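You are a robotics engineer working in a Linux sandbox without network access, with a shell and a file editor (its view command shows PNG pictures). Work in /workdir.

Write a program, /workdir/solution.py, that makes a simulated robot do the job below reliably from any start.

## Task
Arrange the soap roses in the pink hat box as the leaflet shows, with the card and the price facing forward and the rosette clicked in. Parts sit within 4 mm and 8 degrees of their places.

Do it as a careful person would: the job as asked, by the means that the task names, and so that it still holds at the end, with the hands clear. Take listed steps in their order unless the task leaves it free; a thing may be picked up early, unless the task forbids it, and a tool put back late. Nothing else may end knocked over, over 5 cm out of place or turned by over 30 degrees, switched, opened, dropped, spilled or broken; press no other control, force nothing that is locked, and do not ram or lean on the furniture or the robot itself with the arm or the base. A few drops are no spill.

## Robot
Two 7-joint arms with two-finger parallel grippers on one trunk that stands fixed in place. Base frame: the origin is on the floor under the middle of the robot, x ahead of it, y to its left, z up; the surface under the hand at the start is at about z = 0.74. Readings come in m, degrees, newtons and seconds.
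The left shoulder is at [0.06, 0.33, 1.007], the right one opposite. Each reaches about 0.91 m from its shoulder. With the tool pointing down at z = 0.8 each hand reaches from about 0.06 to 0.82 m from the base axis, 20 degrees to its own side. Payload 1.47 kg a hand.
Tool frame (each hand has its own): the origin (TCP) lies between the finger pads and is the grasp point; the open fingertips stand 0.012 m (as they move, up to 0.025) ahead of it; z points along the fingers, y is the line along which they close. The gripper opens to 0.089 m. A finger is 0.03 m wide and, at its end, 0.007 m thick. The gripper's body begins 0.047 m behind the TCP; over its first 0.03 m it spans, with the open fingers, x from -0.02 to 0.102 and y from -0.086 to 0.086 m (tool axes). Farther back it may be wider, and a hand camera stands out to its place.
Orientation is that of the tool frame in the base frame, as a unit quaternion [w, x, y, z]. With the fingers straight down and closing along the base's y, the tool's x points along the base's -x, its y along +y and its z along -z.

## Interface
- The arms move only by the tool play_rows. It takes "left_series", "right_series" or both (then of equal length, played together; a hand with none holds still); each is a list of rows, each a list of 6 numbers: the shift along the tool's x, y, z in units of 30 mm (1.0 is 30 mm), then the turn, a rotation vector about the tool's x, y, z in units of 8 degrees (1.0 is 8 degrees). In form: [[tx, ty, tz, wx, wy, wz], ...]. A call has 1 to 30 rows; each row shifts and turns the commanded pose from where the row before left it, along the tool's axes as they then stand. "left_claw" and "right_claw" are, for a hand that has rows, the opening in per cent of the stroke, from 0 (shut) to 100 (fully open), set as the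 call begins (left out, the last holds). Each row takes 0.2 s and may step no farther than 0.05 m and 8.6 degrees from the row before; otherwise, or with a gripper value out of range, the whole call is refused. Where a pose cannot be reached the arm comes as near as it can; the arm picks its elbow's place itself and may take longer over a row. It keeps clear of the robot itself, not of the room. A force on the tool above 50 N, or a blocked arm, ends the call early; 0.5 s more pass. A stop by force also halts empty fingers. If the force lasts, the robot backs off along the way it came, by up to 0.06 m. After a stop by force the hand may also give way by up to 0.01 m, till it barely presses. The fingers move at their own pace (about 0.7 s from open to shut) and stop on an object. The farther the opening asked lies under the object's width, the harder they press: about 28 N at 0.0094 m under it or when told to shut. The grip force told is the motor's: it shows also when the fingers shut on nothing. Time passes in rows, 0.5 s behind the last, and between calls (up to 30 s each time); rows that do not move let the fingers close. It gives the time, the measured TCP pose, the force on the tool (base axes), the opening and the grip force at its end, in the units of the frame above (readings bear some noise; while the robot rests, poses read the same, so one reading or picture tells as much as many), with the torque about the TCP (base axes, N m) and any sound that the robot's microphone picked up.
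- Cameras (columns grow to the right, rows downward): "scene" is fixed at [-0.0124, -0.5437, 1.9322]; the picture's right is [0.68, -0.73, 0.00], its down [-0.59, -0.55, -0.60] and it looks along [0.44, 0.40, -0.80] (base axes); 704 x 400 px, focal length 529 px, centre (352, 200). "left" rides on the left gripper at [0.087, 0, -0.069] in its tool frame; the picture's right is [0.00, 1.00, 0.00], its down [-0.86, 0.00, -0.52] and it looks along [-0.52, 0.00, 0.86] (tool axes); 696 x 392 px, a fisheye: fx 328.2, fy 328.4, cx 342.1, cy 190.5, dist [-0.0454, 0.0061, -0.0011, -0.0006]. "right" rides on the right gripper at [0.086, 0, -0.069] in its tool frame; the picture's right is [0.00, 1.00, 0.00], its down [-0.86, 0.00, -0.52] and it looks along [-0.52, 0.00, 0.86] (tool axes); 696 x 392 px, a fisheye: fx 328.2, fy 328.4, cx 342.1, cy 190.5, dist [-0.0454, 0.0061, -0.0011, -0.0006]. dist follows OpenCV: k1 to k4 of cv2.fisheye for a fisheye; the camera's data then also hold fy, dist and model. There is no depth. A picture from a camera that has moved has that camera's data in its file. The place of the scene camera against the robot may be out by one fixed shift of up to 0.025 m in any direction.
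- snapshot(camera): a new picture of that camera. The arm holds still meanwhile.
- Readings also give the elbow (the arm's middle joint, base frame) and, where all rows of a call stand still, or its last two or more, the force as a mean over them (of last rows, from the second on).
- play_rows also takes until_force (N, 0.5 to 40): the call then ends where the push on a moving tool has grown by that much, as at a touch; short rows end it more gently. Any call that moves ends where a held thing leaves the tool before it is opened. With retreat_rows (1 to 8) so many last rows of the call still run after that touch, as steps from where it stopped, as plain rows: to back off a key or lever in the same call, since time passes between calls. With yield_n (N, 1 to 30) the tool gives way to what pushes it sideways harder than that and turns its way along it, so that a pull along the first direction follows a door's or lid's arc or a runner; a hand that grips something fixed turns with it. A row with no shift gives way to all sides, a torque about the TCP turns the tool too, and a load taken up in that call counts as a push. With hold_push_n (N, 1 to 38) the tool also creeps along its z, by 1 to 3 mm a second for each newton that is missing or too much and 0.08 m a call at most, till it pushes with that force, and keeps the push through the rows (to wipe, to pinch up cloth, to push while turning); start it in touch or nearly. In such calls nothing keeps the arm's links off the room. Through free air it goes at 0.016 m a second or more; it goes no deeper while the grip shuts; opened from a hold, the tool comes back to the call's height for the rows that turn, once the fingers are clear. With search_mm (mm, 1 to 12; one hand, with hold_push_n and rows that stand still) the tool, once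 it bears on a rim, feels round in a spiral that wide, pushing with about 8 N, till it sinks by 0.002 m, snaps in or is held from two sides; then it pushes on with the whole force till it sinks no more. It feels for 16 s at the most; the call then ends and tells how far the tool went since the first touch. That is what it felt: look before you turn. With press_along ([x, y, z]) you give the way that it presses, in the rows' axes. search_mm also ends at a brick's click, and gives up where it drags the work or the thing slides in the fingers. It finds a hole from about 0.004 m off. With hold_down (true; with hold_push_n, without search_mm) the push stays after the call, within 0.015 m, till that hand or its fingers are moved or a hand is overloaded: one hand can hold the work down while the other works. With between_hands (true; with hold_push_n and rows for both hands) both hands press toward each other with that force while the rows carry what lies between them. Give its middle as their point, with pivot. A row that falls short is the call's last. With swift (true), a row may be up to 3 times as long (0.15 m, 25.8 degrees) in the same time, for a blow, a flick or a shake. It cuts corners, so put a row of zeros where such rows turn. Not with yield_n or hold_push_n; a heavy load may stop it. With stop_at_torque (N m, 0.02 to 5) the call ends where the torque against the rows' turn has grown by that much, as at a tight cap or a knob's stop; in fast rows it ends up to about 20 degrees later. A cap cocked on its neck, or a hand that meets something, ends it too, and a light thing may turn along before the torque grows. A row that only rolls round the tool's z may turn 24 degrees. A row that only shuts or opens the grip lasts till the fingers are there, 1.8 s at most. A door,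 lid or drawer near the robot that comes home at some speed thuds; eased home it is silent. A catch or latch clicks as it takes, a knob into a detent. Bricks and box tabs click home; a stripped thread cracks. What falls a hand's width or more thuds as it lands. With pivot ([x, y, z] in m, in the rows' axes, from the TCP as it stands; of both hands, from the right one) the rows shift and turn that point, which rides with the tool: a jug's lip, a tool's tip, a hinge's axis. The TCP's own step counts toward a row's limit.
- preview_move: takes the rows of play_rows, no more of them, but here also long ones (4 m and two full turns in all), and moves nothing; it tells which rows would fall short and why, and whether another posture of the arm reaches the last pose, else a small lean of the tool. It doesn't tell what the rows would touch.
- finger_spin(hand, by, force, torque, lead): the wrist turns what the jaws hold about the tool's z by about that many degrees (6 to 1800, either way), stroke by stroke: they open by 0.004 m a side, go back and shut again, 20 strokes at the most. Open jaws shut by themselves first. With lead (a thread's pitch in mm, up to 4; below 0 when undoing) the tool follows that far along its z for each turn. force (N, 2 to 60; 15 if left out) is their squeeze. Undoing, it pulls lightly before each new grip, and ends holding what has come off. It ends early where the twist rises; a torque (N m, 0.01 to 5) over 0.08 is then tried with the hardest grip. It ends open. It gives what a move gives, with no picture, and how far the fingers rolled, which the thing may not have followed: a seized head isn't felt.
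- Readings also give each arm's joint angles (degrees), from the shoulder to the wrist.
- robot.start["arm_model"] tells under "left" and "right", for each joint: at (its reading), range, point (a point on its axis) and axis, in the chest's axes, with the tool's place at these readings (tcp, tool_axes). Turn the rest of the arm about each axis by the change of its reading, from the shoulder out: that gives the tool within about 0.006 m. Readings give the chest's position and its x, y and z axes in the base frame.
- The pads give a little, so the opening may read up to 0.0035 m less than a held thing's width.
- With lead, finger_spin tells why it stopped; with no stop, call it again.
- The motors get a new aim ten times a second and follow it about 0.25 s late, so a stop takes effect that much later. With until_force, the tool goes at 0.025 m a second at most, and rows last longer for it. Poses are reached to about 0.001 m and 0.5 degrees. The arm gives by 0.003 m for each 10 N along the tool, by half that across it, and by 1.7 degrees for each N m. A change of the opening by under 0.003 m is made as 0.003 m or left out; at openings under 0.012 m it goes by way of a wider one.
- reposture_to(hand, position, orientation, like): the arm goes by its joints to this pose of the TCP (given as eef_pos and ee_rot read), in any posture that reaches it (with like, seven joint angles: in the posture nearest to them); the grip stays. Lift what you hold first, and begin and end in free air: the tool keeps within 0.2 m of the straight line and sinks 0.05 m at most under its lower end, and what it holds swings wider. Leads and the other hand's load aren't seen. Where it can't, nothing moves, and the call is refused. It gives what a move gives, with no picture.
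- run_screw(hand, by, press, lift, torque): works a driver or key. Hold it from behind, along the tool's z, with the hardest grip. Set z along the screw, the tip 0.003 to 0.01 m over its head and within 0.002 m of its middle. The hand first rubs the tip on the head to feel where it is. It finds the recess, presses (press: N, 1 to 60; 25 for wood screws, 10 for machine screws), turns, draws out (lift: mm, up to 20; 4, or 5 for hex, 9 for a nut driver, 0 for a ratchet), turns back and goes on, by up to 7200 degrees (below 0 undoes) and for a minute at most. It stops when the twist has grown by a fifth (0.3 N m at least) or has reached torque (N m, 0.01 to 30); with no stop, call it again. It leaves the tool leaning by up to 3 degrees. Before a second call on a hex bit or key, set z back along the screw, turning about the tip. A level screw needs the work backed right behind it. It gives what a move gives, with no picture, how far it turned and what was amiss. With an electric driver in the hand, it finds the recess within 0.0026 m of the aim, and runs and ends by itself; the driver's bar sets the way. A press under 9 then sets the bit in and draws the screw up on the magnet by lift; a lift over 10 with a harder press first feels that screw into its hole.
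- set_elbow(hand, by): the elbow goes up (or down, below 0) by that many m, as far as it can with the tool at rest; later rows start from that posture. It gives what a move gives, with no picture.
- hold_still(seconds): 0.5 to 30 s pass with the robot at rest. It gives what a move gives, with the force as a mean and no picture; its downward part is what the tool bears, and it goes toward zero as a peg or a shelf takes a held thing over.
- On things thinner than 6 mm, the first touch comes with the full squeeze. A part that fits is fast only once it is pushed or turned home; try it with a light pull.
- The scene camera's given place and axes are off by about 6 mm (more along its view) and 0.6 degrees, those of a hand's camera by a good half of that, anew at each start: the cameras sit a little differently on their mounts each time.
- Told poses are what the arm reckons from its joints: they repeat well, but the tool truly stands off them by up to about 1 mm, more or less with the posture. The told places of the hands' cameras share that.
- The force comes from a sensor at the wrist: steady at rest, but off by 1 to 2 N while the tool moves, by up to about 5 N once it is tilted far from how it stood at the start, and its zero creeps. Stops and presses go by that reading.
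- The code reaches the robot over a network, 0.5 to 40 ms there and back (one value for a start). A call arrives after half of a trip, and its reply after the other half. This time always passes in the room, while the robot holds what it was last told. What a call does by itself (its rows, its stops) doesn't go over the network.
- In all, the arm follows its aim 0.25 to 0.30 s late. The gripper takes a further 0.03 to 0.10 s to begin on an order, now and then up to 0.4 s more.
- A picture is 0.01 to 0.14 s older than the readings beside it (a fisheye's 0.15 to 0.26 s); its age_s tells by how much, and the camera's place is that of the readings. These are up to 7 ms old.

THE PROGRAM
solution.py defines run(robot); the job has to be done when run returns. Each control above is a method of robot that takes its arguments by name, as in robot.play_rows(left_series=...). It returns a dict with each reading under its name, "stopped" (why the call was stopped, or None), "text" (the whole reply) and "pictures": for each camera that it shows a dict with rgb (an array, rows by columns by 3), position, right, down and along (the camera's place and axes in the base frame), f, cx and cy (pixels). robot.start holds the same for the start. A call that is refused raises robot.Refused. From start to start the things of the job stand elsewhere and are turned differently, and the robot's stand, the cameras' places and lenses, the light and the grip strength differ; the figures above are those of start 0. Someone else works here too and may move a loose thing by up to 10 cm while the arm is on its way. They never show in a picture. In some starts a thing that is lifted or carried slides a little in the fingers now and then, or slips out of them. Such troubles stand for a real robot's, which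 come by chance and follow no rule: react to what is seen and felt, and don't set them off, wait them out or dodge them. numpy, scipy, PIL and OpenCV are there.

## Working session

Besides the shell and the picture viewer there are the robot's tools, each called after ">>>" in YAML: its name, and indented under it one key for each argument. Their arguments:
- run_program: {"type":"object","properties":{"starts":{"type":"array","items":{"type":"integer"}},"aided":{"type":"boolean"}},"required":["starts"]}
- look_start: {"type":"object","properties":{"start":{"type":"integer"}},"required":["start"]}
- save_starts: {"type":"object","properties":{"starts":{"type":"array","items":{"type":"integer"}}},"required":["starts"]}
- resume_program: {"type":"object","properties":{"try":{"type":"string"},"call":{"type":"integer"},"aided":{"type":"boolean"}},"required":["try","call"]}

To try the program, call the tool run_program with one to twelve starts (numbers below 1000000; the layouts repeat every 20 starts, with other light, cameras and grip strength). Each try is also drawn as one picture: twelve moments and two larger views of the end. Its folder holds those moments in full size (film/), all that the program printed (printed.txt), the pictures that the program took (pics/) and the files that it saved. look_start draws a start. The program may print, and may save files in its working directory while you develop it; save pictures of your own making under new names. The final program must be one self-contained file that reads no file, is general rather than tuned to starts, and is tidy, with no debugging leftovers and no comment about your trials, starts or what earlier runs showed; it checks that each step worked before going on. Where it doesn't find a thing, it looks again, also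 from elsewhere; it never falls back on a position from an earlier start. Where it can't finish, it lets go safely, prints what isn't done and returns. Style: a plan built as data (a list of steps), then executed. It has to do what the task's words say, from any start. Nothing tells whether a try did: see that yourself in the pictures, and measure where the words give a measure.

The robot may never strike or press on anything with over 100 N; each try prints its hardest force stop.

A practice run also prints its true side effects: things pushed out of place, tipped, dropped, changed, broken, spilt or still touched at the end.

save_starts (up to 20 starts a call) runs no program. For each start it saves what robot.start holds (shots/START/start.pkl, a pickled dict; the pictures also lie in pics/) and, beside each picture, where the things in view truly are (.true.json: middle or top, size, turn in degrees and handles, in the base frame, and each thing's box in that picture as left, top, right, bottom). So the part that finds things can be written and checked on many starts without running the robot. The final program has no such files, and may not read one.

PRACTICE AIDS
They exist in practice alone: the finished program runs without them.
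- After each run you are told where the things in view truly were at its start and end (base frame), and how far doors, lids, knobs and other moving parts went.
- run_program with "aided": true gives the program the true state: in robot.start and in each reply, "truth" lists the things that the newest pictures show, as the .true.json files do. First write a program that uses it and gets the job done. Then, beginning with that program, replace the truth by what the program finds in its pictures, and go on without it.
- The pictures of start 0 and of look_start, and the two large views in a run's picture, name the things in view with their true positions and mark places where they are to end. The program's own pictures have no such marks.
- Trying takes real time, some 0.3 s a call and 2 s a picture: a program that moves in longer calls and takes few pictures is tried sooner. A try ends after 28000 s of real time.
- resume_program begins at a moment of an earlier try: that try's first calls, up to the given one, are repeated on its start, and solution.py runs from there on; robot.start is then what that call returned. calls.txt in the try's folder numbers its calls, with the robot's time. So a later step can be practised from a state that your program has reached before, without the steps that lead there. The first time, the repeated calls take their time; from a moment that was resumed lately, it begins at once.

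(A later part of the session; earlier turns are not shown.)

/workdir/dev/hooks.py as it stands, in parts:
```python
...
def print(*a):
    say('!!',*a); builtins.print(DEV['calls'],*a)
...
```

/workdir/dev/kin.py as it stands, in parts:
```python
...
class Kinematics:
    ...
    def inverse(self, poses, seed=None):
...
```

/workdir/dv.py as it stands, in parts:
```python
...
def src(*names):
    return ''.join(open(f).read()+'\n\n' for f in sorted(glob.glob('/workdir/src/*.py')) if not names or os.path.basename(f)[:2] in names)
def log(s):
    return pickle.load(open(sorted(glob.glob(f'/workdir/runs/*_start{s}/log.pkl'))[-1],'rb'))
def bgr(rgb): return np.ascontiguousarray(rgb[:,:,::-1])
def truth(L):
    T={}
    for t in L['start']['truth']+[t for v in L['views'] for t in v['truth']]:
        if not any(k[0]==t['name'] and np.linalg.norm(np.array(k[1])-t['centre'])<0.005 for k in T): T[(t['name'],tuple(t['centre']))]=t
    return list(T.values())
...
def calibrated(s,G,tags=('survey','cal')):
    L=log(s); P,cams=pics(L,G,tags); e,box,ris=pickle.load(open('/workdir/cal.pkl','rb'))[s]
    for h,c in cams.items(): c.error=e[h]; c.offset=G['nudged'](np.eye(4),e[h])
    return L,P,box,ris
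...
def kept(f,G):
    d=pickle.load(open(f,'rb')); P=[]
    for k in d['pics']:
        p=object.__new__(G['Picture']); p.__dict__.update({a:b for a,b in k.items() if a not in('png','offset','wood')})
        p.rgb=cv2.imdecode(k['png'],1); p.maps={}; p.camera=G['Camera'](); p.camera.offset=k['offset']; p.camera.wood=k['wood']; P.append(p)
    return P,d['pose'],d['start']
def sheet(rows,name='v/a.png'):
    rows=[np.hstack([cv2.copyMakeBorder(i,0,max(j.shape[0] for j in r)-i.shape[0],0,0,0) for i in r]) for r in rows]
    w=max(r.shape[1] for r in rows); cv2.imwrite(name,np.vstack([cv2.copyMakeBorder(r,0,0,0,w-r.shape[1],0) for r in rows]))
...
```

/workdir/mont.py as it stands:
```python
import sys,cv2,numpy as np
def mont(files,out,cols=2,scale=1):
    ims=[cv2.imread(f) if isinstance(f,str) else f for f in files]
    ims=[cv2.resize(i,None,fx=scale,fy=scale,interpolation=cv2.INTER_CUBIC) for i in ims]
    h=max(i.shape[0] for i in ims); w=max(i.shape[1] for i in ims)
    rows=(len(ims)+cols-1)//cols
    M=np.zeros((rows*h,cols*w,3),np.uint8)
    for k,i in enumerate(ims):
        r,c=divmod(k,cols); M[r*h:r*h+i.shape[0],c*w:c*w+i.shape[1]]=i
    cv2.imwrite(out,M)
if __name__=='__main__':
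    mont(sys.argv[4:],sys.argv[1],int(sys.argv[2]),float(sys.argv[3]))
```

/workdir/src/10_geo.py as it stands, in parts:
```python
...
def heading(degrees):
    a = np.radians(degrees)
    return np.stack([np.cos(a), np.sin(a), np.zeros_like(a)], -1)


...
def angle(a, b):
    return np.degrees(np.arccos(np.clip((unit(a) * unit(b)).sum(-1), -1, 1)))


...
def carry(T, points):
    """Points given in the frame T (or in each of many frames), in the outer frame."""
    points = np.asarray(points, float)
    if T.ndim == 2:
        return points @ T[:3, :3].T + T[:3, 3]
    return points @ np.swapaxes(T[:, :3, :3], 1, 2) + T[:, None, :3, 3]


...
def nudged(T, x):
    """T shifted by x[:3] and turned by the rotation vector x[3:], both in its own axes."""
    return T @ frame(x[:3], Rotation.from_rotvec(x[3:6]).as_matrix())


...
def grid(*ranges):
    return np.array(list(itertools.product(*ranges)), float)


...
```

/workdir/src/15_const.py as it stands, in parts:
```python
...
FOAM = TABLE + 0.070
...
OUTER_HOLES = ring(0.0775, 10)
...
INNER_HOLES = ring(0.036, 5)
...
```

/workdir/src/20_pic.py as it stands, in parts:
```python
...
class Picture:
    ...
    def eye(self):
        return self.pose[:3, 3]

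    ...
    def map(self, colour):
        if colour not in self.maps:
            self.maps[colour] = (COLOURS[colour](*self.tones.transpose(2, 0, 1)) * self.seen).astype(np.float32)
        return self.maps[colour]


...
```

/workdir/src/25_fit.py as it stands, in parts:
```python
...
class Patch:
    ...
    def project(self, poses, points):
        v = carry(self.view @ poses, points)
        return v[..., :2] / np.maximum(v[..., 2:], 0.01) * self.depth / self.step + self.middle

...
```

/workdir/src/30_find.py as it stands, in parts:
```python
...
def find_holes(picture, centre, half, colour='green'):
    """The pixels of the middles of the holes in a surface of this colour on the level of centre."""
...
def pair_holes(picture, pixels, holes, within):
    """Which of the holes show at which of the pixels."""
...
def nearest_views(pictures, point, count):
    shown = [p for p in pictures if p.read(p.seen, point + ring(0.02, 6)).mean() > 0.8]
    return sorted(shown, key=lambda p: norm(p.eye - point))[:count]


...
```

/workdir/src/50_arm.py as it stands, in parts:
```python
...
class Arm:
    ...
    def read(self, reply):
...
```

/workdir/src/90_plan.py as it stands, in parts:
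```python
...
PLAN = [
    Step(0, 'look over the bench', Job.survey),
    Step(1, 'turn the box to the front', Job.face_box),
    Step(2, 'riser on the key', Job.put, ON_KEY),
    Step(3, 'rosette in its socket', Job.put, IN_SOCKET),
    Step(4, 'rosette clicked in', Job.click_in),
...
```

View /workdir/start0/pics/000_scene.png

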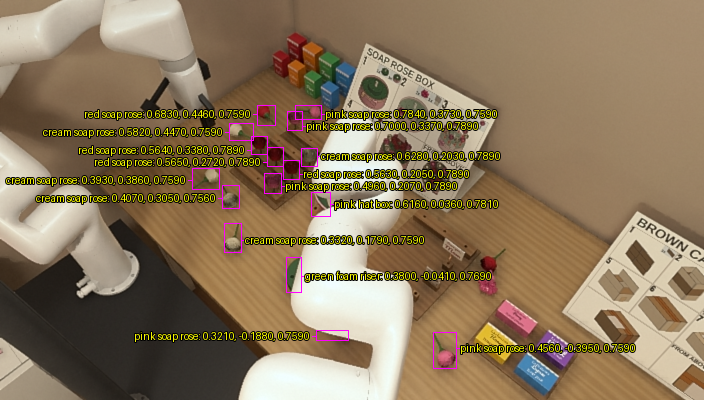

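```bash
cd /workdir && cat dv.py; for s in 52 53 54 56; do grep -h "fit.*paper" runs/023_start$s/log.txt | cut -c1-170 | sed "s/^/$s /; s/  */ /g"; done
```

```text
import pickle,glob,cv2,numpy as np,os
from mont import mont
np.set_printoptions(precision=4,suppress=True,linewidth=200)
def src(*names):
    return ''.join(open(f).read()+'\n\n' for f in sorted(glob.glob('/workdir/src/*.py')) if not names or os.path.basename(f)[:2] in names)
def log(s):
    return pickle.load(open(sorted(glob.glob(f'/workdir/runs/*_start{s}/log.pkl'))[-1],'rb'))
def bgr(rgb): return np.ascontiguousarray(rgb[:,:,::-1])
def truth(L):
    T={}
    for t in L['start']['truth']+[t for v in L['views'] for t in v['truth']]:
        if not any(k[0]==t['name'] and np.linalg.norm(np.array(k[1])-t['centre'])<0.005 for k in T): T[(t['name'],tuple(t['centre']))]=t
    return list(T.values())
def pics(L,G,tags=('survey','cal')):
    cams={h:G['Camera']() for h in ('left','right')}
    P=[]
    for v in L['views']:
        if v['tag'] in tags:
            p=G['Picture'](v['pic'],cams[v['hand']],v['reading'][v['hand']+'_grip_width']); p.hand=v['hand']; p.tag=v['tag']; p.reading=v['reading']; P.append(p)
    for h in cams: G['learn_wood'](cams[h],[p for p in P if p.hand==h and p.tag=='survey'])
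    return P,cams

COL=dict(wood=(40,60,80),stem=(0,255,0),foam=(0,110,0),cream=(255,255,255),pink=(255,0,255),red=(0,0,255),box=(200,150,200))
def classes(p):
    o=sum(p.map(k)[...,None]*np.array(c) for k,c in COL.items())+(1-p.seen)[...,None]*(bgr(p.rgb)*1.5+[60,0,0])
    return np.clip(o,0,255).astype(np.uint8)
def calibrated(s,G,tags=('survey','cal')):
    L=log(s); P,cams=pics(L,G,tags); e,box,ris=pickle.load(open('/workdir/cal.pkl','rb'))[s]
    for h,c in cams.items(): c.error=e[h]; c.offset=G['nudged'](np.eye(4),e[h])
    return L,P,box,ris
def overlay(S,pose,scale=1):
    out=[]
    for p in S.patches:
        im=bgr(p.picture.read(p.picture.rgb,p.points)); g=np.clip(p.gain[0]*127+128,0,255).astype(np.uint8)
        for im in (np.clip(im*1.3,0,255).astype(np.uint8),cv2.cvtColor(g,cv2.COLOR_GRAY2BGR)):
            im=cv2.resize(im,None,fx=scale,fy=scale,interpolation=cv2.INTER_CUBIC)
            for coat,col in list(zip(S.coats,((255,255,0),(0,255,255),(255,0,0))))[::-1]:
                for b in coat.bodies:
                    cv2.polylines(im,[cv2.convexHull(np.round(((p.project(pose[None],b)[0]+.5)*scale-.5)*16).astype(np.int32))],True,col,1,cv2.LINE_AA,4)
            out.append(im)
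    return out
def kept(f,G):
    d=pickle.load(open(f,'rb')); P=[]
    for k in d['pics']:
        p=object.__new__(G['Picture']); p.__dict__.update({a:b for a,b in k.items() if a not in('png','offset','wood')})
        p.rgb=cv2.imdecode(k['png'],1); p.maps={}; p.camera=G['Camera'](); p.camera.offset=k['offset']; p.camera.wood=k['wood']; P.append(p)
    return P,d['pose'],d['start']
def sheet(rows,name='v/a.png'):
    rows=[np.hstack([cv2.copyMakeBorder(i,0,max(j.shape[0] for j in r)-i.shape[0],0,0,0) for i in r]) for r in rows]
    w=max(r.shape[1] for r in rows); cv2.imwrite(name,np.vstack([cv2.copyMakeBorder(r,0,0,0,w-r.shape[1],0) for r in rows]))
def shot(f,G,cam,opening=0.04):
    import json
    d=json.load(open(f[:-4]+'.json')); d['rgb']=bgr(cv2.imread(f)); return G['Picture'](d,cam,opening)
52 [217 303s 297r] fit fit_0217_6.jpg paper at [ 0.5598 -0.2301 0.804 ] moved [0.2 2.4 1. ] [ 0.3 -1.3 0.2] match [[0.95, 0.62, 0.73]] true-est pink soap rose [235.2 7
52 [230 321s 319r] fit fit_0230_7.jpg paper at [0.5007 0.0179 0.9284] moved [ 1.1 -13.4 -7.9] [-1.5 0.5 -0.1] match [[0.96]] true-est green foam riser [101.3 62.1 -89.
52 [249 365s 383r] fit fit_0249_8.jpg paper at [0.493 0.0335 0.8446] moved [7.9 3. 6.3] [ 0. 0. -0.] match [[0.81, 0.86]] true-est pink soap rose [-70. 17.5 -85.6]
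52 [1110 1610s 1578r] fit fit_1110_65.jpg paper at [ 0.6233 -0.2338 0.8437] moved [-0.8 1.2 1.3] [-2.6 -1.3 0.6] match [[0.77, 0.74, 0.86]] true-est pink soap rose [14
52 [1124 1632s 1601r] fit fit_1124_66.jpg paper at [0.5983 0.0807 1.0241] moved [1.1 1.3 0.6] [-1.4 0.4 0.1] match [[0.94]] true-est red soap rose [ -9.3 -37.7 -163.1]
52 [1135 1651s 1656r] fit fit_1135_67.jpg paper at [0.5995 0.0829 0.9342] moved [-0.9 2.5 -8.4] [0. 0. 0.] match [[0.99, 0.98]] true-est red soap rose [-12.5 34.1 -73.2]
53 [317 413s 417r] fit fit_0317_8.jpg paper at [ 0.5617 -0.279 0.8043] moved [-1.7 -1.5 0.7] [ 0.2 -0.8 0.9] match [[0.93, 0.48, 0.64]] true-est pink soap rose [211.3 
53 [331 433s 441r] fit fit_0331_9.jpg paper at [ 0.5041 -0.0293 0.9298] moved [ 0.9 -19.1 -8.5] [ 2. -0.1 -0. ] match [[0.94]] true-est green foam riser [109.9 50.3 -
53 [344 456s 477r] fit fit_0344_10.jpg paper at [ 0.4989 -0.0075 0.8462] moved [9.1 3. 4.9] [ 0. 0. -0.] match [[0.83, 0.9]] true-est green foam riser [114.1 29.5 -7.
53 [877 1319s 1356r] fit fit_0877_66.jpg paper at [ 0.626 -0.283 0.844] moved [ 1.5 -0.5 1. ] [-2.1 0.1 -0.1] match [[0.84, 0.66, 0.58]] true-est cream soap rose [ -4. 
53 [891 1341s 1378r] fit fit_0891_67.jpg paper at [0.6047 0.0267 1.0108] moved [ 1.3 -0.4 18.2] [ 2.2 0.3 -0.1] match [[0.92]] true-est red soap rose [ -37.7 3.3 -149.
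53 [901 1358s 1408r] fit fit_0901_68.jpg paper at [0.6083 0.0215 0.9358] moved [-2.3 -4.2 -7.2] [ 0. 0. -0.] match [[0.99, 0.99]] true-est red soap rose [ 31.7 -22.5 -74.
54 [178 239s 241r] fit fit_0178_6.jpg paper at [ 0.5549 -0.2692 0.8042] moved [0.1 3.3 0.8] [-0.1 -0.2 -0. ] match [[0.94, 0.55, 0.75]] true-est pink soap rose [ 149.1 -1
54 [193 260s 267r] fit fit_0193_7.jpg paper at [ 0.5226 -0.0301 0.9246] moved [ 0.7 -7.1 -3.6] [-7.2 0.2 -0. ] match [[0.91]] true-est green foam riser [104.4 50.1 -85.
54 [204 279s 291r] fit fit_0204_8.jpg paper at [ 0.5249 -0.0221 0.8522] moved [-1.5 0.2 -0.9] [ 0. 0. -0.] match [[0.98, 0.99]] true-est green foam riser [102.1 42.1 -
54 [1523 2152s 2193r] fit fit_1523_81.jpg paper at [ 0.575 -0.2106 0.844 ] moved [-0.7 3.1 1. ] [-3.7 -1. 4.7] match [[0.76, 0.73, 0.79]] true-est cream soap rose [1
54 [1537 2174s 2218r] fit fit_1537_82.jpg paper at [0.6202 0.0834 1.0224] moved [ 0.8 -0.7 1.6] [-0.2 0.3 -0. ] match [[0.97]] true-est red soap rose [ -39.2 2.6 -161
54 [1548 2193s 2272r] fit fit_1548_83.jpg paper at [0.6228 0.0852 0.9306] moved [-0.7 2.1 -7.2] [0. 0. 0.] match [[0.98, 0.98]] true-est red soap rose [ 35.2 18.8 -69.6]
56 [215 297s 298r] fit fit_0215_6.jpg paper at [ 0.5774 -0.3 0.8053] moved [ 0.1 2.5 -0.3] [-0.3 -1.5 0.3] match [[0.96, 0.64, 0.8]] true-est pink soap rose [227.6 -
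56 [228 317s 321r] fit fit_0228_7.jpg paper at [ 0.5361 -0.0302 0.9255] moved [ 0.5 -0. -3.9] [0.1 0.2 0. ] match [[0.95]] true-est green foam riser [101.9 43.2 -86.5]
56 [239 336s 344r] fit fit_0239_8.jpg paper at [ 0.5368 -0.0325 0.8535] moved [-1.7 0.9 -0.6] [ 0. 0. -0.] match [[0.97, 0.99]] true-est green foam riser [100.2 45.5 -
56 [813 1300s 1317r] fit fit_0813_66.jpg paper at [ 0.6424 -0.3039 0.8446] moved [0.1 1.1 0.4] [-2.4 -0.8 0.4] match [[0.93, 0.79, 0.88]] true-est cream soap rose [ 16.6
56 [844 1346s 1366r] fit fit_0844_67.jpg paper at [0.6351 0.0055 1.0255] moved [ 0.8 -8.1 0. ] [ 2.1 0.4 -0.3] match [[0.96]] true-est red soap rose [ -13.1 -30.5 -164.
56 [855 1365s 1397r] fit fit_0855_68.jpg paper at [0.6244 0.0133 0.919 ] moved [10.7 0. 6.4] [-0. -0. -0.] match [[0.23, 0.23]] true-est red soap rose [ -2.4 -38.3 -58.
56 [861 1370s 1401r] fit fit_0861_69.jpg paper at [0.6222 0.0131 0.9149] moved [13.1 -0. 10.4] [-0. -0. -0.] match [[0.18, 0.18]] true-est red soap rose [ -0.2 -38.1 -53.
56 [913 1428s 1449r] fit fit_0913_70.jpg paper at [ 0.5874 -0.1089 0.8423] moved [ 6.5 -6.5 2.7] [ 0.5 1.2 -0.5] match [[0.0, 0.93, 0.01]] true-est pink soap rose [ 22.
56 [962 1480s 1495r] fit fit_0962_71.jpg paper at [ 0.5882 -0.1089 0.8431] moved [ 6.1 -7.2 1.9] [ 0.5 0.9 -0.5] match [[0.0, 0.94, 0.01]] true-est pink soap rose [ 21.
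56 [1011 1532s 1544r] fit fit_1011_72.jpg paper at [ 0.5878 -0.1092 0.8432] moved [ 6.6 -7.1 1.8] [ 1.3 1.2 -0.6] match [[0.0, 0.93, 0.01]] true-est pink soap rose [ 22
```

```bash
cd /workdir && python - <<'E'
from dv import *
exec(src())
rows=[[],[],[],[]]
for k,f in enumerate(['52/fit_0230_7','56/fit_0228_7','53/fit_0891_67','56/fit_0844_67','52/fit_1124_66','54/fit_1548_83','56/fit_0239_8','53/fit_0331_9']):
    P,pose,start=kept('runs/023_start'+f+'.pkl',globals())
    c=P[0].project(start[:3,3]).astype(int); im=cv2.copyMakeBorder(bgr(P[0].rgb),200,200,200,200,0)[c[1]+200-90:c[1]+200+170,c[0]+200-130:c[0]+200+130]
    rows[k//4].append(cv2.resize(im,None,fx=1.4,fy=1.4,interpolation=cv2.INTER_CUBIC))
sheet(rows[:2])
E
```

```text
(no output)
```

View /workdir/v/a.png

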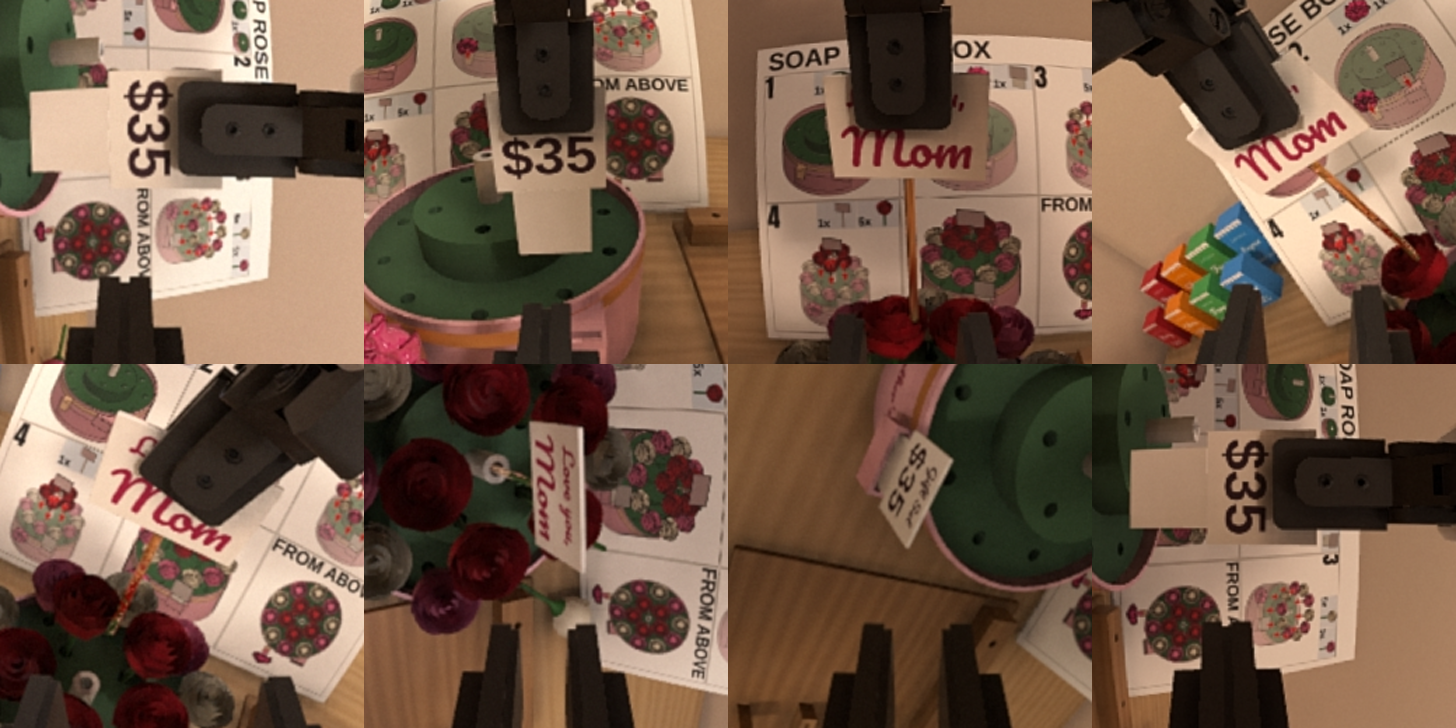

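```bash
cd /workdir && python - <<'E'
from dv import *
exec(src())
def st(t): return 'l %.2f r %s b %s'%(np.median(t[:,0]),np.percentile(t[:,1],[10,50,90]).round(2),np.percentile(t[:,2],[10,50,90]).round(2))
for f in ['52/fit_0217_6','53/fit_0317_8','54/fit_0178_6','56/fit_0215_6','56/fit_0228_7','56/fit_0239_8','54/fit_0204_8','52/fit_1110_65','53/fit_0877_66','56/fit_0813_66','52/fit_1124_66','54/fit_1548_83','56/fit_0913_70']:
    P,pose,start=kept('runs/023_start'+f+'.pkl',globals())
    pts=carry(pose,grid([0],np.arange(-.017,.0171,.002),np.arange(-.01,.016,.002)))
    for p in P:
        t=p.read(p.tones,pts); t=t[t[:,0]>=np.percentile(t[:,0],55)]
        print(f,'%3.0f'%angle(p.eye-pose[:3,3],pose[:3,0]),st(t))
E
```

```text
52/fit_0217_6  50 l 0.15 r [-0.16 -0.15 -0.14] b [0.21 0.23 0.24]
52/fit_0217_6 118 l -0.09 r [-0.05 -0.04 -0.04] b [0.14 0.15 0.16]
52/fit_0217_6  89 l 0.24 r [-0.15 -0.14 -0.14] b [0.21 0.22 0.23]
53/fit_0317_8  50 l 0.40 r [-0.16 -0.15 -0.15] b [0.21 0.22 0.23]
53/fit_0317_8 130 l -0.14 r [-0.05 -0.05 -0.04] b [0.13 0.14 0.15]
53/fit_0317_8  90 l 0.09 r [-0.13 -0.13 -0.13] b [0.18 0.19 0.21]
54/fit_0178_6  50 l 0.16 r [-0.15 -0.14 -0.14] b [0.24 0.25 0.26]
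54/fit_0178_6 119 l -0.20 r [-0.04 -0.03 -0.02] b [0.13 0.14 0.16]
54/fit_0178_6  91 l 0.23 r [-0.17 -0.16 -0.15] b [0.23 0.25 0.27]
56/fit_0215_6  52 l 0.35 r [-0.18 -0.17 -0.17] b [0.26 0.27 0.29]
56/fit_0215_6 119 l 0.02 r [-0.07 -0.06 -0.05] b [0.15 0.16 0.17]
56/fit_0215_6  91 l 0.32 r [-0.19 -0.18 -0.17] b [0.26 0.27 0.29]
56/fit_0228_7  19 l -0.43 r [-0.16 -0.12  0.01] b [0.19 0.24 0.27]
56/fit_0239_8  62 l 0.23 r [-0.17 -0.16 -0.15] b [0.23 0.26 0.27]
56/fit_0239_8  63 l 0.38 r [-0.17 -0.17 -0.16] b [0.25 0.27 0.28]
54/fit_0204_8  61 l 0.19 r [-0.14 -0.13 -0.13] b [0.22 0.24 0.25]
54/fit_0204_8  63 l 0.18 r [-0.14 -0.13 -0.13] b [0.24 0.25 0.26]
52/fit_1110_65  61 l 0.12 r [-0.09 -0.08 -0.04] b [0.15 0.17 0.19]
52/fit_1110_65 117 l 0.03 r [-0.07 -0.06 -0.02] b [0.15 0.16 0.18]
52/fit_1110_65  89 l 0.23 r [-0.18 -0.17 -0.16] b [0.27 0.27 0.28]
53/fit_0877_66  50 l 0.17 r [-0.12 -0.1  -0.02] b [0.17 0.19 0.23]
53/fit_0877_66 118 l -0.05 r [-0.07 -0.06 -0.03] b [0.14 0.15 0.16]
53/fit_0877_66  90 l 0.07 r [-0.14 -0.12 -0.11] b [0.21 0.23 0.25]
56/fit_0813_66  63 l 0.10 r [-0.15 -0.11 -0.01] b [0.2  0.21 0.25]
56/fit_0813_66 118 l -0.01 r [-0.08 -0.07 -0.04] b [0.16 0.17 0.19]
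56/fit_0813_66  91 l 0.23 r [-0.18 -0.17 -0.15] b [0.24 0.26 0.27]
52/fit_1124_66  38 l 0.09 r [-0.15  0.12  0.85] b [0.23 0.32 0.62]
54/fit_1548_83  60 l 0.07 r [-0.13 -0.1  -0.01] b [0.22 0.24 0.28]
54/fit_1548_83  65 l 0.13 r [-0.14 -0.13 -0.09] b [0.26 0.27 0.28]
56/fit_0913_70 118 l -0.11 r [0.04 0.04 0.05] b [0.02 0.03 0.04]
56/fit_0913_70  61 l -0.07 r [0.13 0.14 0.15] b [0.3  0.31 0.32]
56/fit_0913_70  90 l -0.05 r [0.03 0.04 0.05] b [0.   0.02 0.04]
```

```bash
cd /workdir && cat > t6.py <<'E'
from dv import *
import sys
exec(src())
def ortho(P,z,step=.001,x=(.25,.85),y=(-.55,.55)):
    pts=np.arange(x[1],x[0],-step)[:,None,None]*X+np.arange(y[1],y[0],-step)[None,:,None]*Y+z*Z
    tot=0;W=1e-9
    for p in P:
        s=p.eye-pts; w=(np.maximum(s[...,2],0)*.3/(s**2).sum(-1))**12*p.read(p.seen,pts)
        tot=tot+w[...,None]*np.exp(p.read(np.log(p.rgb+6.).astype(np.float32)-np.float32([p.camera.wood[0],p.camera.wood[0]-p.camera.wood[1],p.camera.wood[0]-p.camera.wood[1]+p.camera.wood[2]]),pts)); W=W+w
    return np.clip(tot/W[...,None]*[170,135,95],0,255).astype(np.uint8)[...,::-1]
if __name__=='__main__':
    rows=[]
    for s in map(int,sys.argv[1:]):
        L,P,box,ris=calibrated(s,globals(),('survey',))
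        rows.append(ortho(P,.76,.0014,(.35,.8),(-.5,.5)))
    sheet([rows[k:k+2] for k in range(0,len(rows),2)])
E
python t6.py 20 22 23 30 32 34
```

```text
(no output)
```

View /workdir/v/a.png

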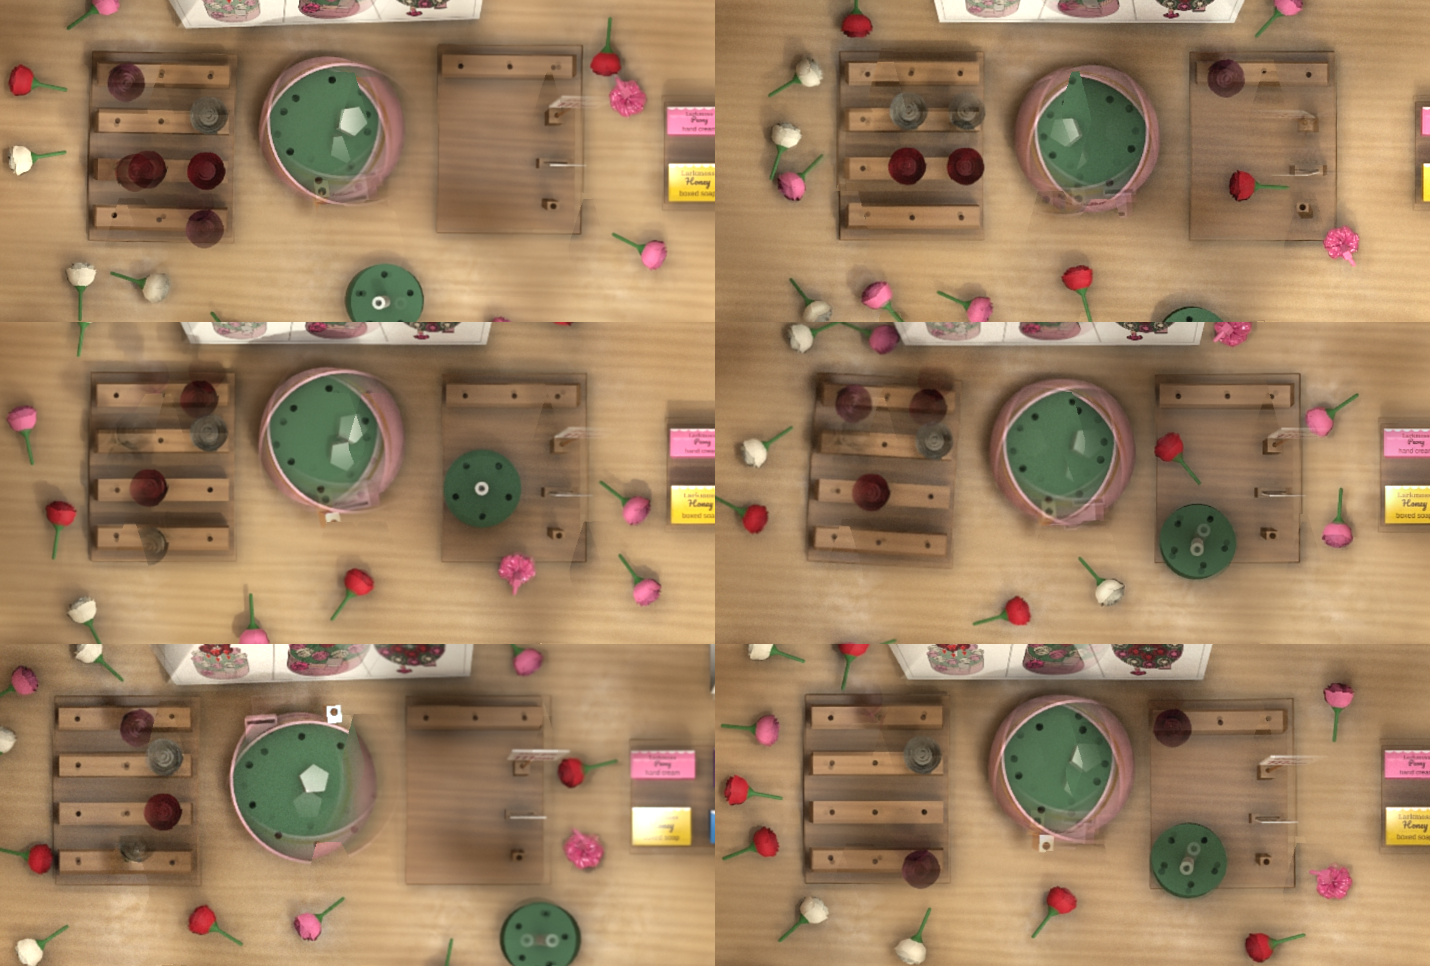

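```bash
cd /workdir && python - <<'E'
from t6 import *
L,P,box,ris=calibrated(23,globals(),('survey','cal'))
import t6
def lab(im,x,y,step):
    im=np.ascontiguousarray(im)
    for k in np.arange(np.ceil(x[0]*50)/50,x[1],.02): i=int(round((x[1]-k)/step)); cv2.line(im,(0,i),(8,i),(255,255,0)); cv2.putText(im,'%d'%round(k*1000),(10,i+4),0,.35,(255,255,0))
    for k in np.arange(np.ceil(y[0]*50)/50,y[1],.02): j=int(round((y[1]-k)/step)); cv2.line(im,(j,0),(j,8),(255,255,0)); cv2.putText(im,'%d'%round(k*1000),(j-12,20),0,.35,(255,255,0))
    return im
x=(.44,.75)
ims=[]
for y,z in (((.15,.40),.772),((-.35,-.10),.772),((-.35,-.10),.748)):
    ims.append(lab(ortho([p for p in P if p.tag=='survey'],z,.0005,x,y),x,y,.0005))
sheet([ims])
E
```

```text
(no output)
```

View /workdir/v/a.png

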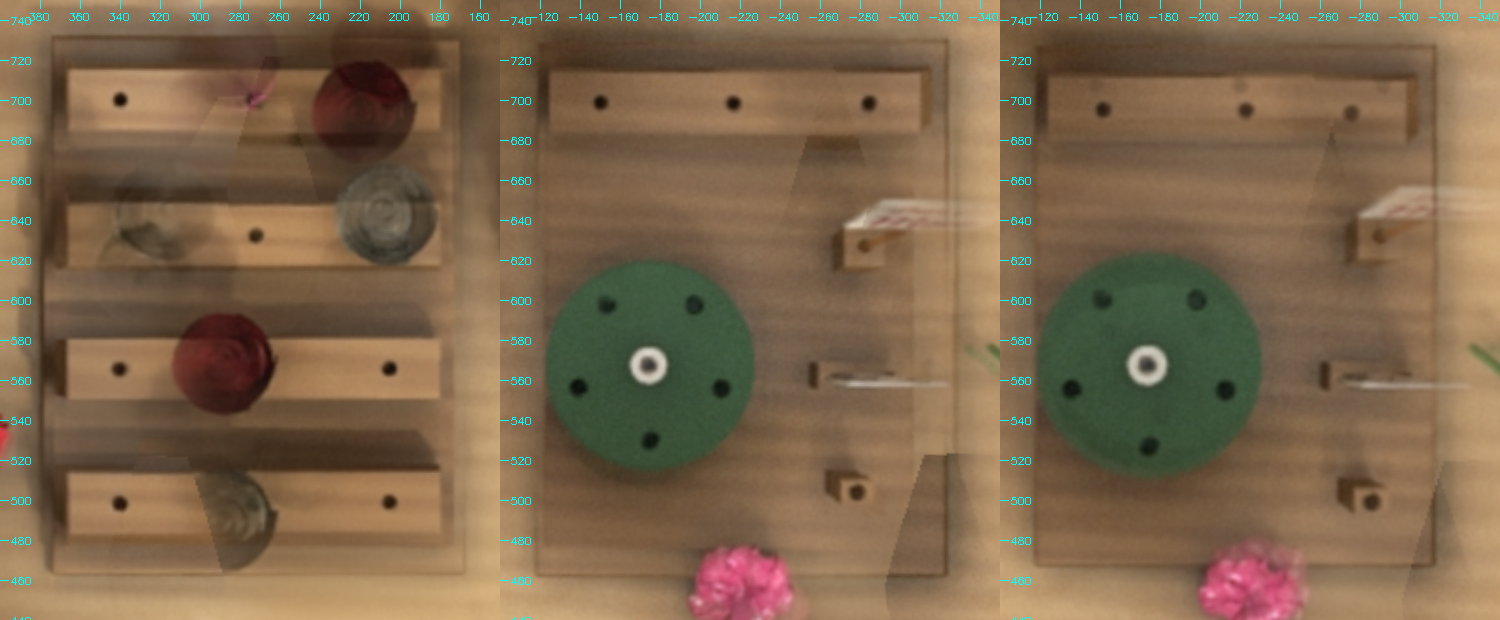

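```bash
cd /workdir && grep -h -B1 "swing off" runs/023_start5*/log.txt | grep -v "^--" | cut -c1-110 | sed 's/  */ /g' | head -40; cat dev/x1.py; tail -n 12 runs/024*/log.txt | cut -c1-200 | head -30
```

```text
[496 711s 739r] REFUSED reposture_to it found no way there; nothing moved {'hand': 'left', 'position': [0.646,
[500 722s 752r] swing off [ 60. 37. -67. 2. 5. 8. 68.]
[500 722s 752r] swing off [ 60. 37. -67. 2. 5. 8. 68.]
[382 569s 567r] claw left 0.033 0.0392
[386 579s 576r] swing off [ 59. 43. -74. 1. 4. 3. 74.]
[386 579s 576r] swing off [ 59. 43. -74. 1. 4. 3. 74.]

def run(robot):
    robot=Spy(robot)
    job=Job(robot,[]); L,Rr=job.arms
    def rep(arm,q):
        q=np.radians(q); T=arm.kinematics.forward(q[None])[0][0]
        x,y,z,w=Rotation.from_matrix(T[:3,:3]).as_quat().tolist()
        try:
            arm.note(robot.reposture_to(hand=arm.name,position=T[:3,3].tolist(),orientation=[w,x,y,z],like=np.degrees(q).tolist())); arm.aim=T
            return np.degrees(arm.q-q).round().astype(int)
        except robot.Refused: return 'REFUSED'
    def rows(arm,q):
        q=np.radians(q); t0=DEV['t']
        qs,P=arm.sweep(arm.q,q); step=1
        P=P@np.eye(4); P[0]=arm.aim
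        D=inverse(P[:-1])@P[1:]
        R=np.c_[D[:,:3,3]/.03,np.degrees(Rotation.from_matrix(D[:,:3,:3]).as_rotvec())/8]
        for k in range(0,len(R),30):
            r=robot.play_rows(**{arm.name+'_series':R[k:k+30].tolist()}); st=arm.note(r)
            if st or 'short' in r['text']: builtins.print('   ',st,r['text'][:300])
        arm.aim=P[-1]
        return np.degrees(arm.q-q).round().astype(int),'err %.1f %.1f'%(norm(arm.pose[:3,3]-P[-1][:3,3])*1000,apart(arm.pose,P[-1])),len(R),'%.1fs'%(DEV['t']-t0)
    for a in job.arms: a.park()
    rest={a:np.degrees(a.q) for a in job.arms}
    cases=[(L,[21,8,3,126,79,60,-78],[36,49,0,45,-8,80,-145]),(L,[24,10,4,132,99,56,41],[27,3,0,123,0,54,-153]),(L,[52,-11,0,141,70,20,25],[23,54,0,36,8,83,-52]),
           (Rr,[22,8,2,125,79,61,101],[22,30,0,64,7,78,-24]),(Rr,[44,-10,3,137,38,28,-17],[46,47,0,47,-21,78,-123])]
    for arm,a,b in cases:
        a,b=np.array(a,float),np.array(b,float)
        builtins.print(arm.name,a,b)
        builtins.print(' to a',rep(arm,a))
        for f in (1,.9,.75,.5,.25):
            r=rep(arm,a+(b-a)*f); builtins.print('  ',f,r)
            if not isinstance(r,str): break
        builtins.print('   then b',rep(arm,b))
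        builtins.print(' rows rest',rows(arm,rest[arm]))
        builtins.print(' rows a',rows(arm,a))
        builtins.print(' rows b',rows(arm,b))
        builtins.print(' rows rest',rows(arm,rest[arm]))
        builtins.print(' rep rest',rep(arm,rest[arm]))
```

```bash
cd /workdir && for f in runs/0{17,18,19,20,21,22,23}*; do n=$(grep -c "PLAN" $f/log.txt 2>/dev/null); echo "$(basename $f) plans $n: $(awk '/PLAN/{k++; p=$5" "$6} /left the tool|slipped/{print $1,$2,"after plan",k,p";"}' $f/log.txt 2>/dev/null | tr '\n' ' ')"; done; grep -h "slipped\|moved by\|omeone" runs/*/printed.txt | sort | uniq -c | head; sed -n 1,3p runs/023_start54/calls.txt | cut -c1-200
```

```text
017_start41 plans 3: 
017_start43 plans 3: 
017_start46 plans 3: 
018_start41 plans 5: 
018_start43 plans 5: 
019_start41 plans 2: 
019_start43 plans 8: 
020_start41 plans 8: 
020_start43 plans 8: 
021_start44 plans 20: 
021_start45 plans 19: 
021_start47 plans 18: 
021_start48 plans 17: [543 852s after plan 13 rose pink; [543 852s after plan 13 rose pink; 
021_start49 plans 18: 
021_start51 plans 18: 
022* plans : 
023_start52 plans 25: 
023_start53 plans 21: 
023_start54 plans 30: [669 956s after plan 12 rose pink; [669 956s after plan 12 rose pink; 
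023_start56 plans 23: 
      1 543 pink rose in outer hole 0: the pink rose slipped out of the fingers
      1 669 pink rose in outer hole 1: the pink rose slipped out of the fingers
1 1.5 s play_rows
2 4.6 s reposture_to
3 8.7 s reposture_to
```

```bash
cd /workdir && cat > t7.py <<'E'
from dv import *
exec(src())
rows=[]
for s in range(20,40,2):
    L,P,box,ris=calibrated(s,globals())
    tb=[t for t in truth(L) if 'box' in t['name']][0]; tr_=[t for t in truth(L) if 'riser' in t['name']]
    out=[]
    for h in ('left','right'):
        Q=[p for p in P if p.hand==h and p.tag=='cal']; S=[(p,find_holes(p,box[:3,3],.1)) for p in Q]
        pairs=[(p,*pair_holes(p,px,carry(box,OUTER_HOLES),.005)) for p,px in S]; off=Q[0].camera.offset
        sl=np.r_[.02,.02,.01,0,0,.2,[.004]*3,[.007]*3]
        def mis(x):
            pl=carry(nudged(box,x*sl),OUTER_HOLES); o=nudged(np.eye(4),(x*sl)[6:])
            return np.concatenate([(p.project(pl[k],p.told@o)-px).ravel() for p,k,px in pairs]+[.3*x])
        r=least_squares(mis,np.zeros(12),loss='soft_l1'); B=nudged(box,r.x*sl); Q[0].camera.offset=nudged(np.eye(4),(r.x*sl)[6:])
        sd=np.sqrt(np.diag(inverse(r.jac.T@r.jac)))[:3]*sl[:3]*300
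        tc=np.array(tb['centre'])-.007*heading(tb['yaw']-90); tc[2]=FOAM
        out.append((B[:3,3]-tc)*1000)
    # riser ring radius
    V=nearest_views(P,ris[:3,3],6); S=[(p,find_holes(p,ris[:3,3],.06)) for p in V]; pairs=[(p,*pair_holes(p,px,carry(ris,INNER_HOLES),.004)) for p,px in S]
    def mis(x):
        pl=carry(nudged(ris,x[:6]),INNER_HOLES*(1+x[6])); return np.concatenate([(p.project(pl[k])-px).ravel() for p,k,px in pairs])
    r=least_squares(mis,np.zeros(7),loss='soft_l1')
    print(s,'L',out[0].round(1),'R',out[1].round(1),'L-R',(out[0]-out[1]).round(1),'sd',sd.round(2),'| riser R %.2f z %.4f'%(36*(1+r.x[6]),nudged(ris,r.x[:6])[2,3]),tr_ and tr_[0]['centre'][2])
E
python t7.py
```

```text
20 L [-2.3  0.2  0.1] R [-2.4  0.9 -0. ] L-R [ 0.1 -0.7  0.1] sd [0.03 0.04 0.1 ] | riser R 36.85 z 0.7676 0.769
22 L [-1.2 -1.6  0.4] R [-1.9 -0.6  0.2] L-R [ 0.7 -1.   0.3] sd [0.04 0.04 0.09] | riser R 36.98 z 0.7672 0.769
24 L [-1.6  1.2  0.7] R [-0.6  0.8 -0.1] L-R [-1.1  0.4  0.9] sd [0.04 0.04 0.09] | riser R 37.09 z 0.7673 0.769
26 L [0.1 0.5 0.4] R [ 0.7  0.5 -0.2] L-R [-0.6  0.1  0.6] sd [0.03 0.04 0.07] | riser R 37.02 z 0.7676 0.769
28 L [1.2 1.2 0.5] R [ 0.5 -1.   0. ] L-R [0.8 2.2 0.5] sd [0.04 0.04 0.08] | riser R 36.89 z 0.7748 0.777
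30 L [-1.8 -0.9  0.1] R [-1.6 -0.1 -0.4] L-R [-0.2 -0.8  0.6] sd [0.04 0.04 0.09] | riser R 36.89 z 0.7753 0.777
32 L [-1.3  0.4 -1.9] R [-0.9  0.6  0.1] L-R [-0.3 -0.2 -2. ] sd [0.03 0.04 0.1 ] | riser R 36.93 z 0.7672 0.769
34 L [-0.1 -1.4  0.3] R [-0.8 -1.4  0.2] L-R [ 0.7 -0.1  0.1] sd [0.04 0.04 0.09] | riser R 37.03 z 0.7753 0.777
36 L [2.  0.2 0.8] R [1.  0.  0.1] L-R [1.  0.2 0.7] sd [0.04 0.04 0.08] | riser R 37.02 z 0.7762 0.777
38 L [ 0.2 -0.9  0.3] R [ 0.2 -0.   0.4] L-R [-0.  -0.8 -0. ] sd [0.04 0.04 0.09] | riser R 37.09 z 0.7723 0.774
```

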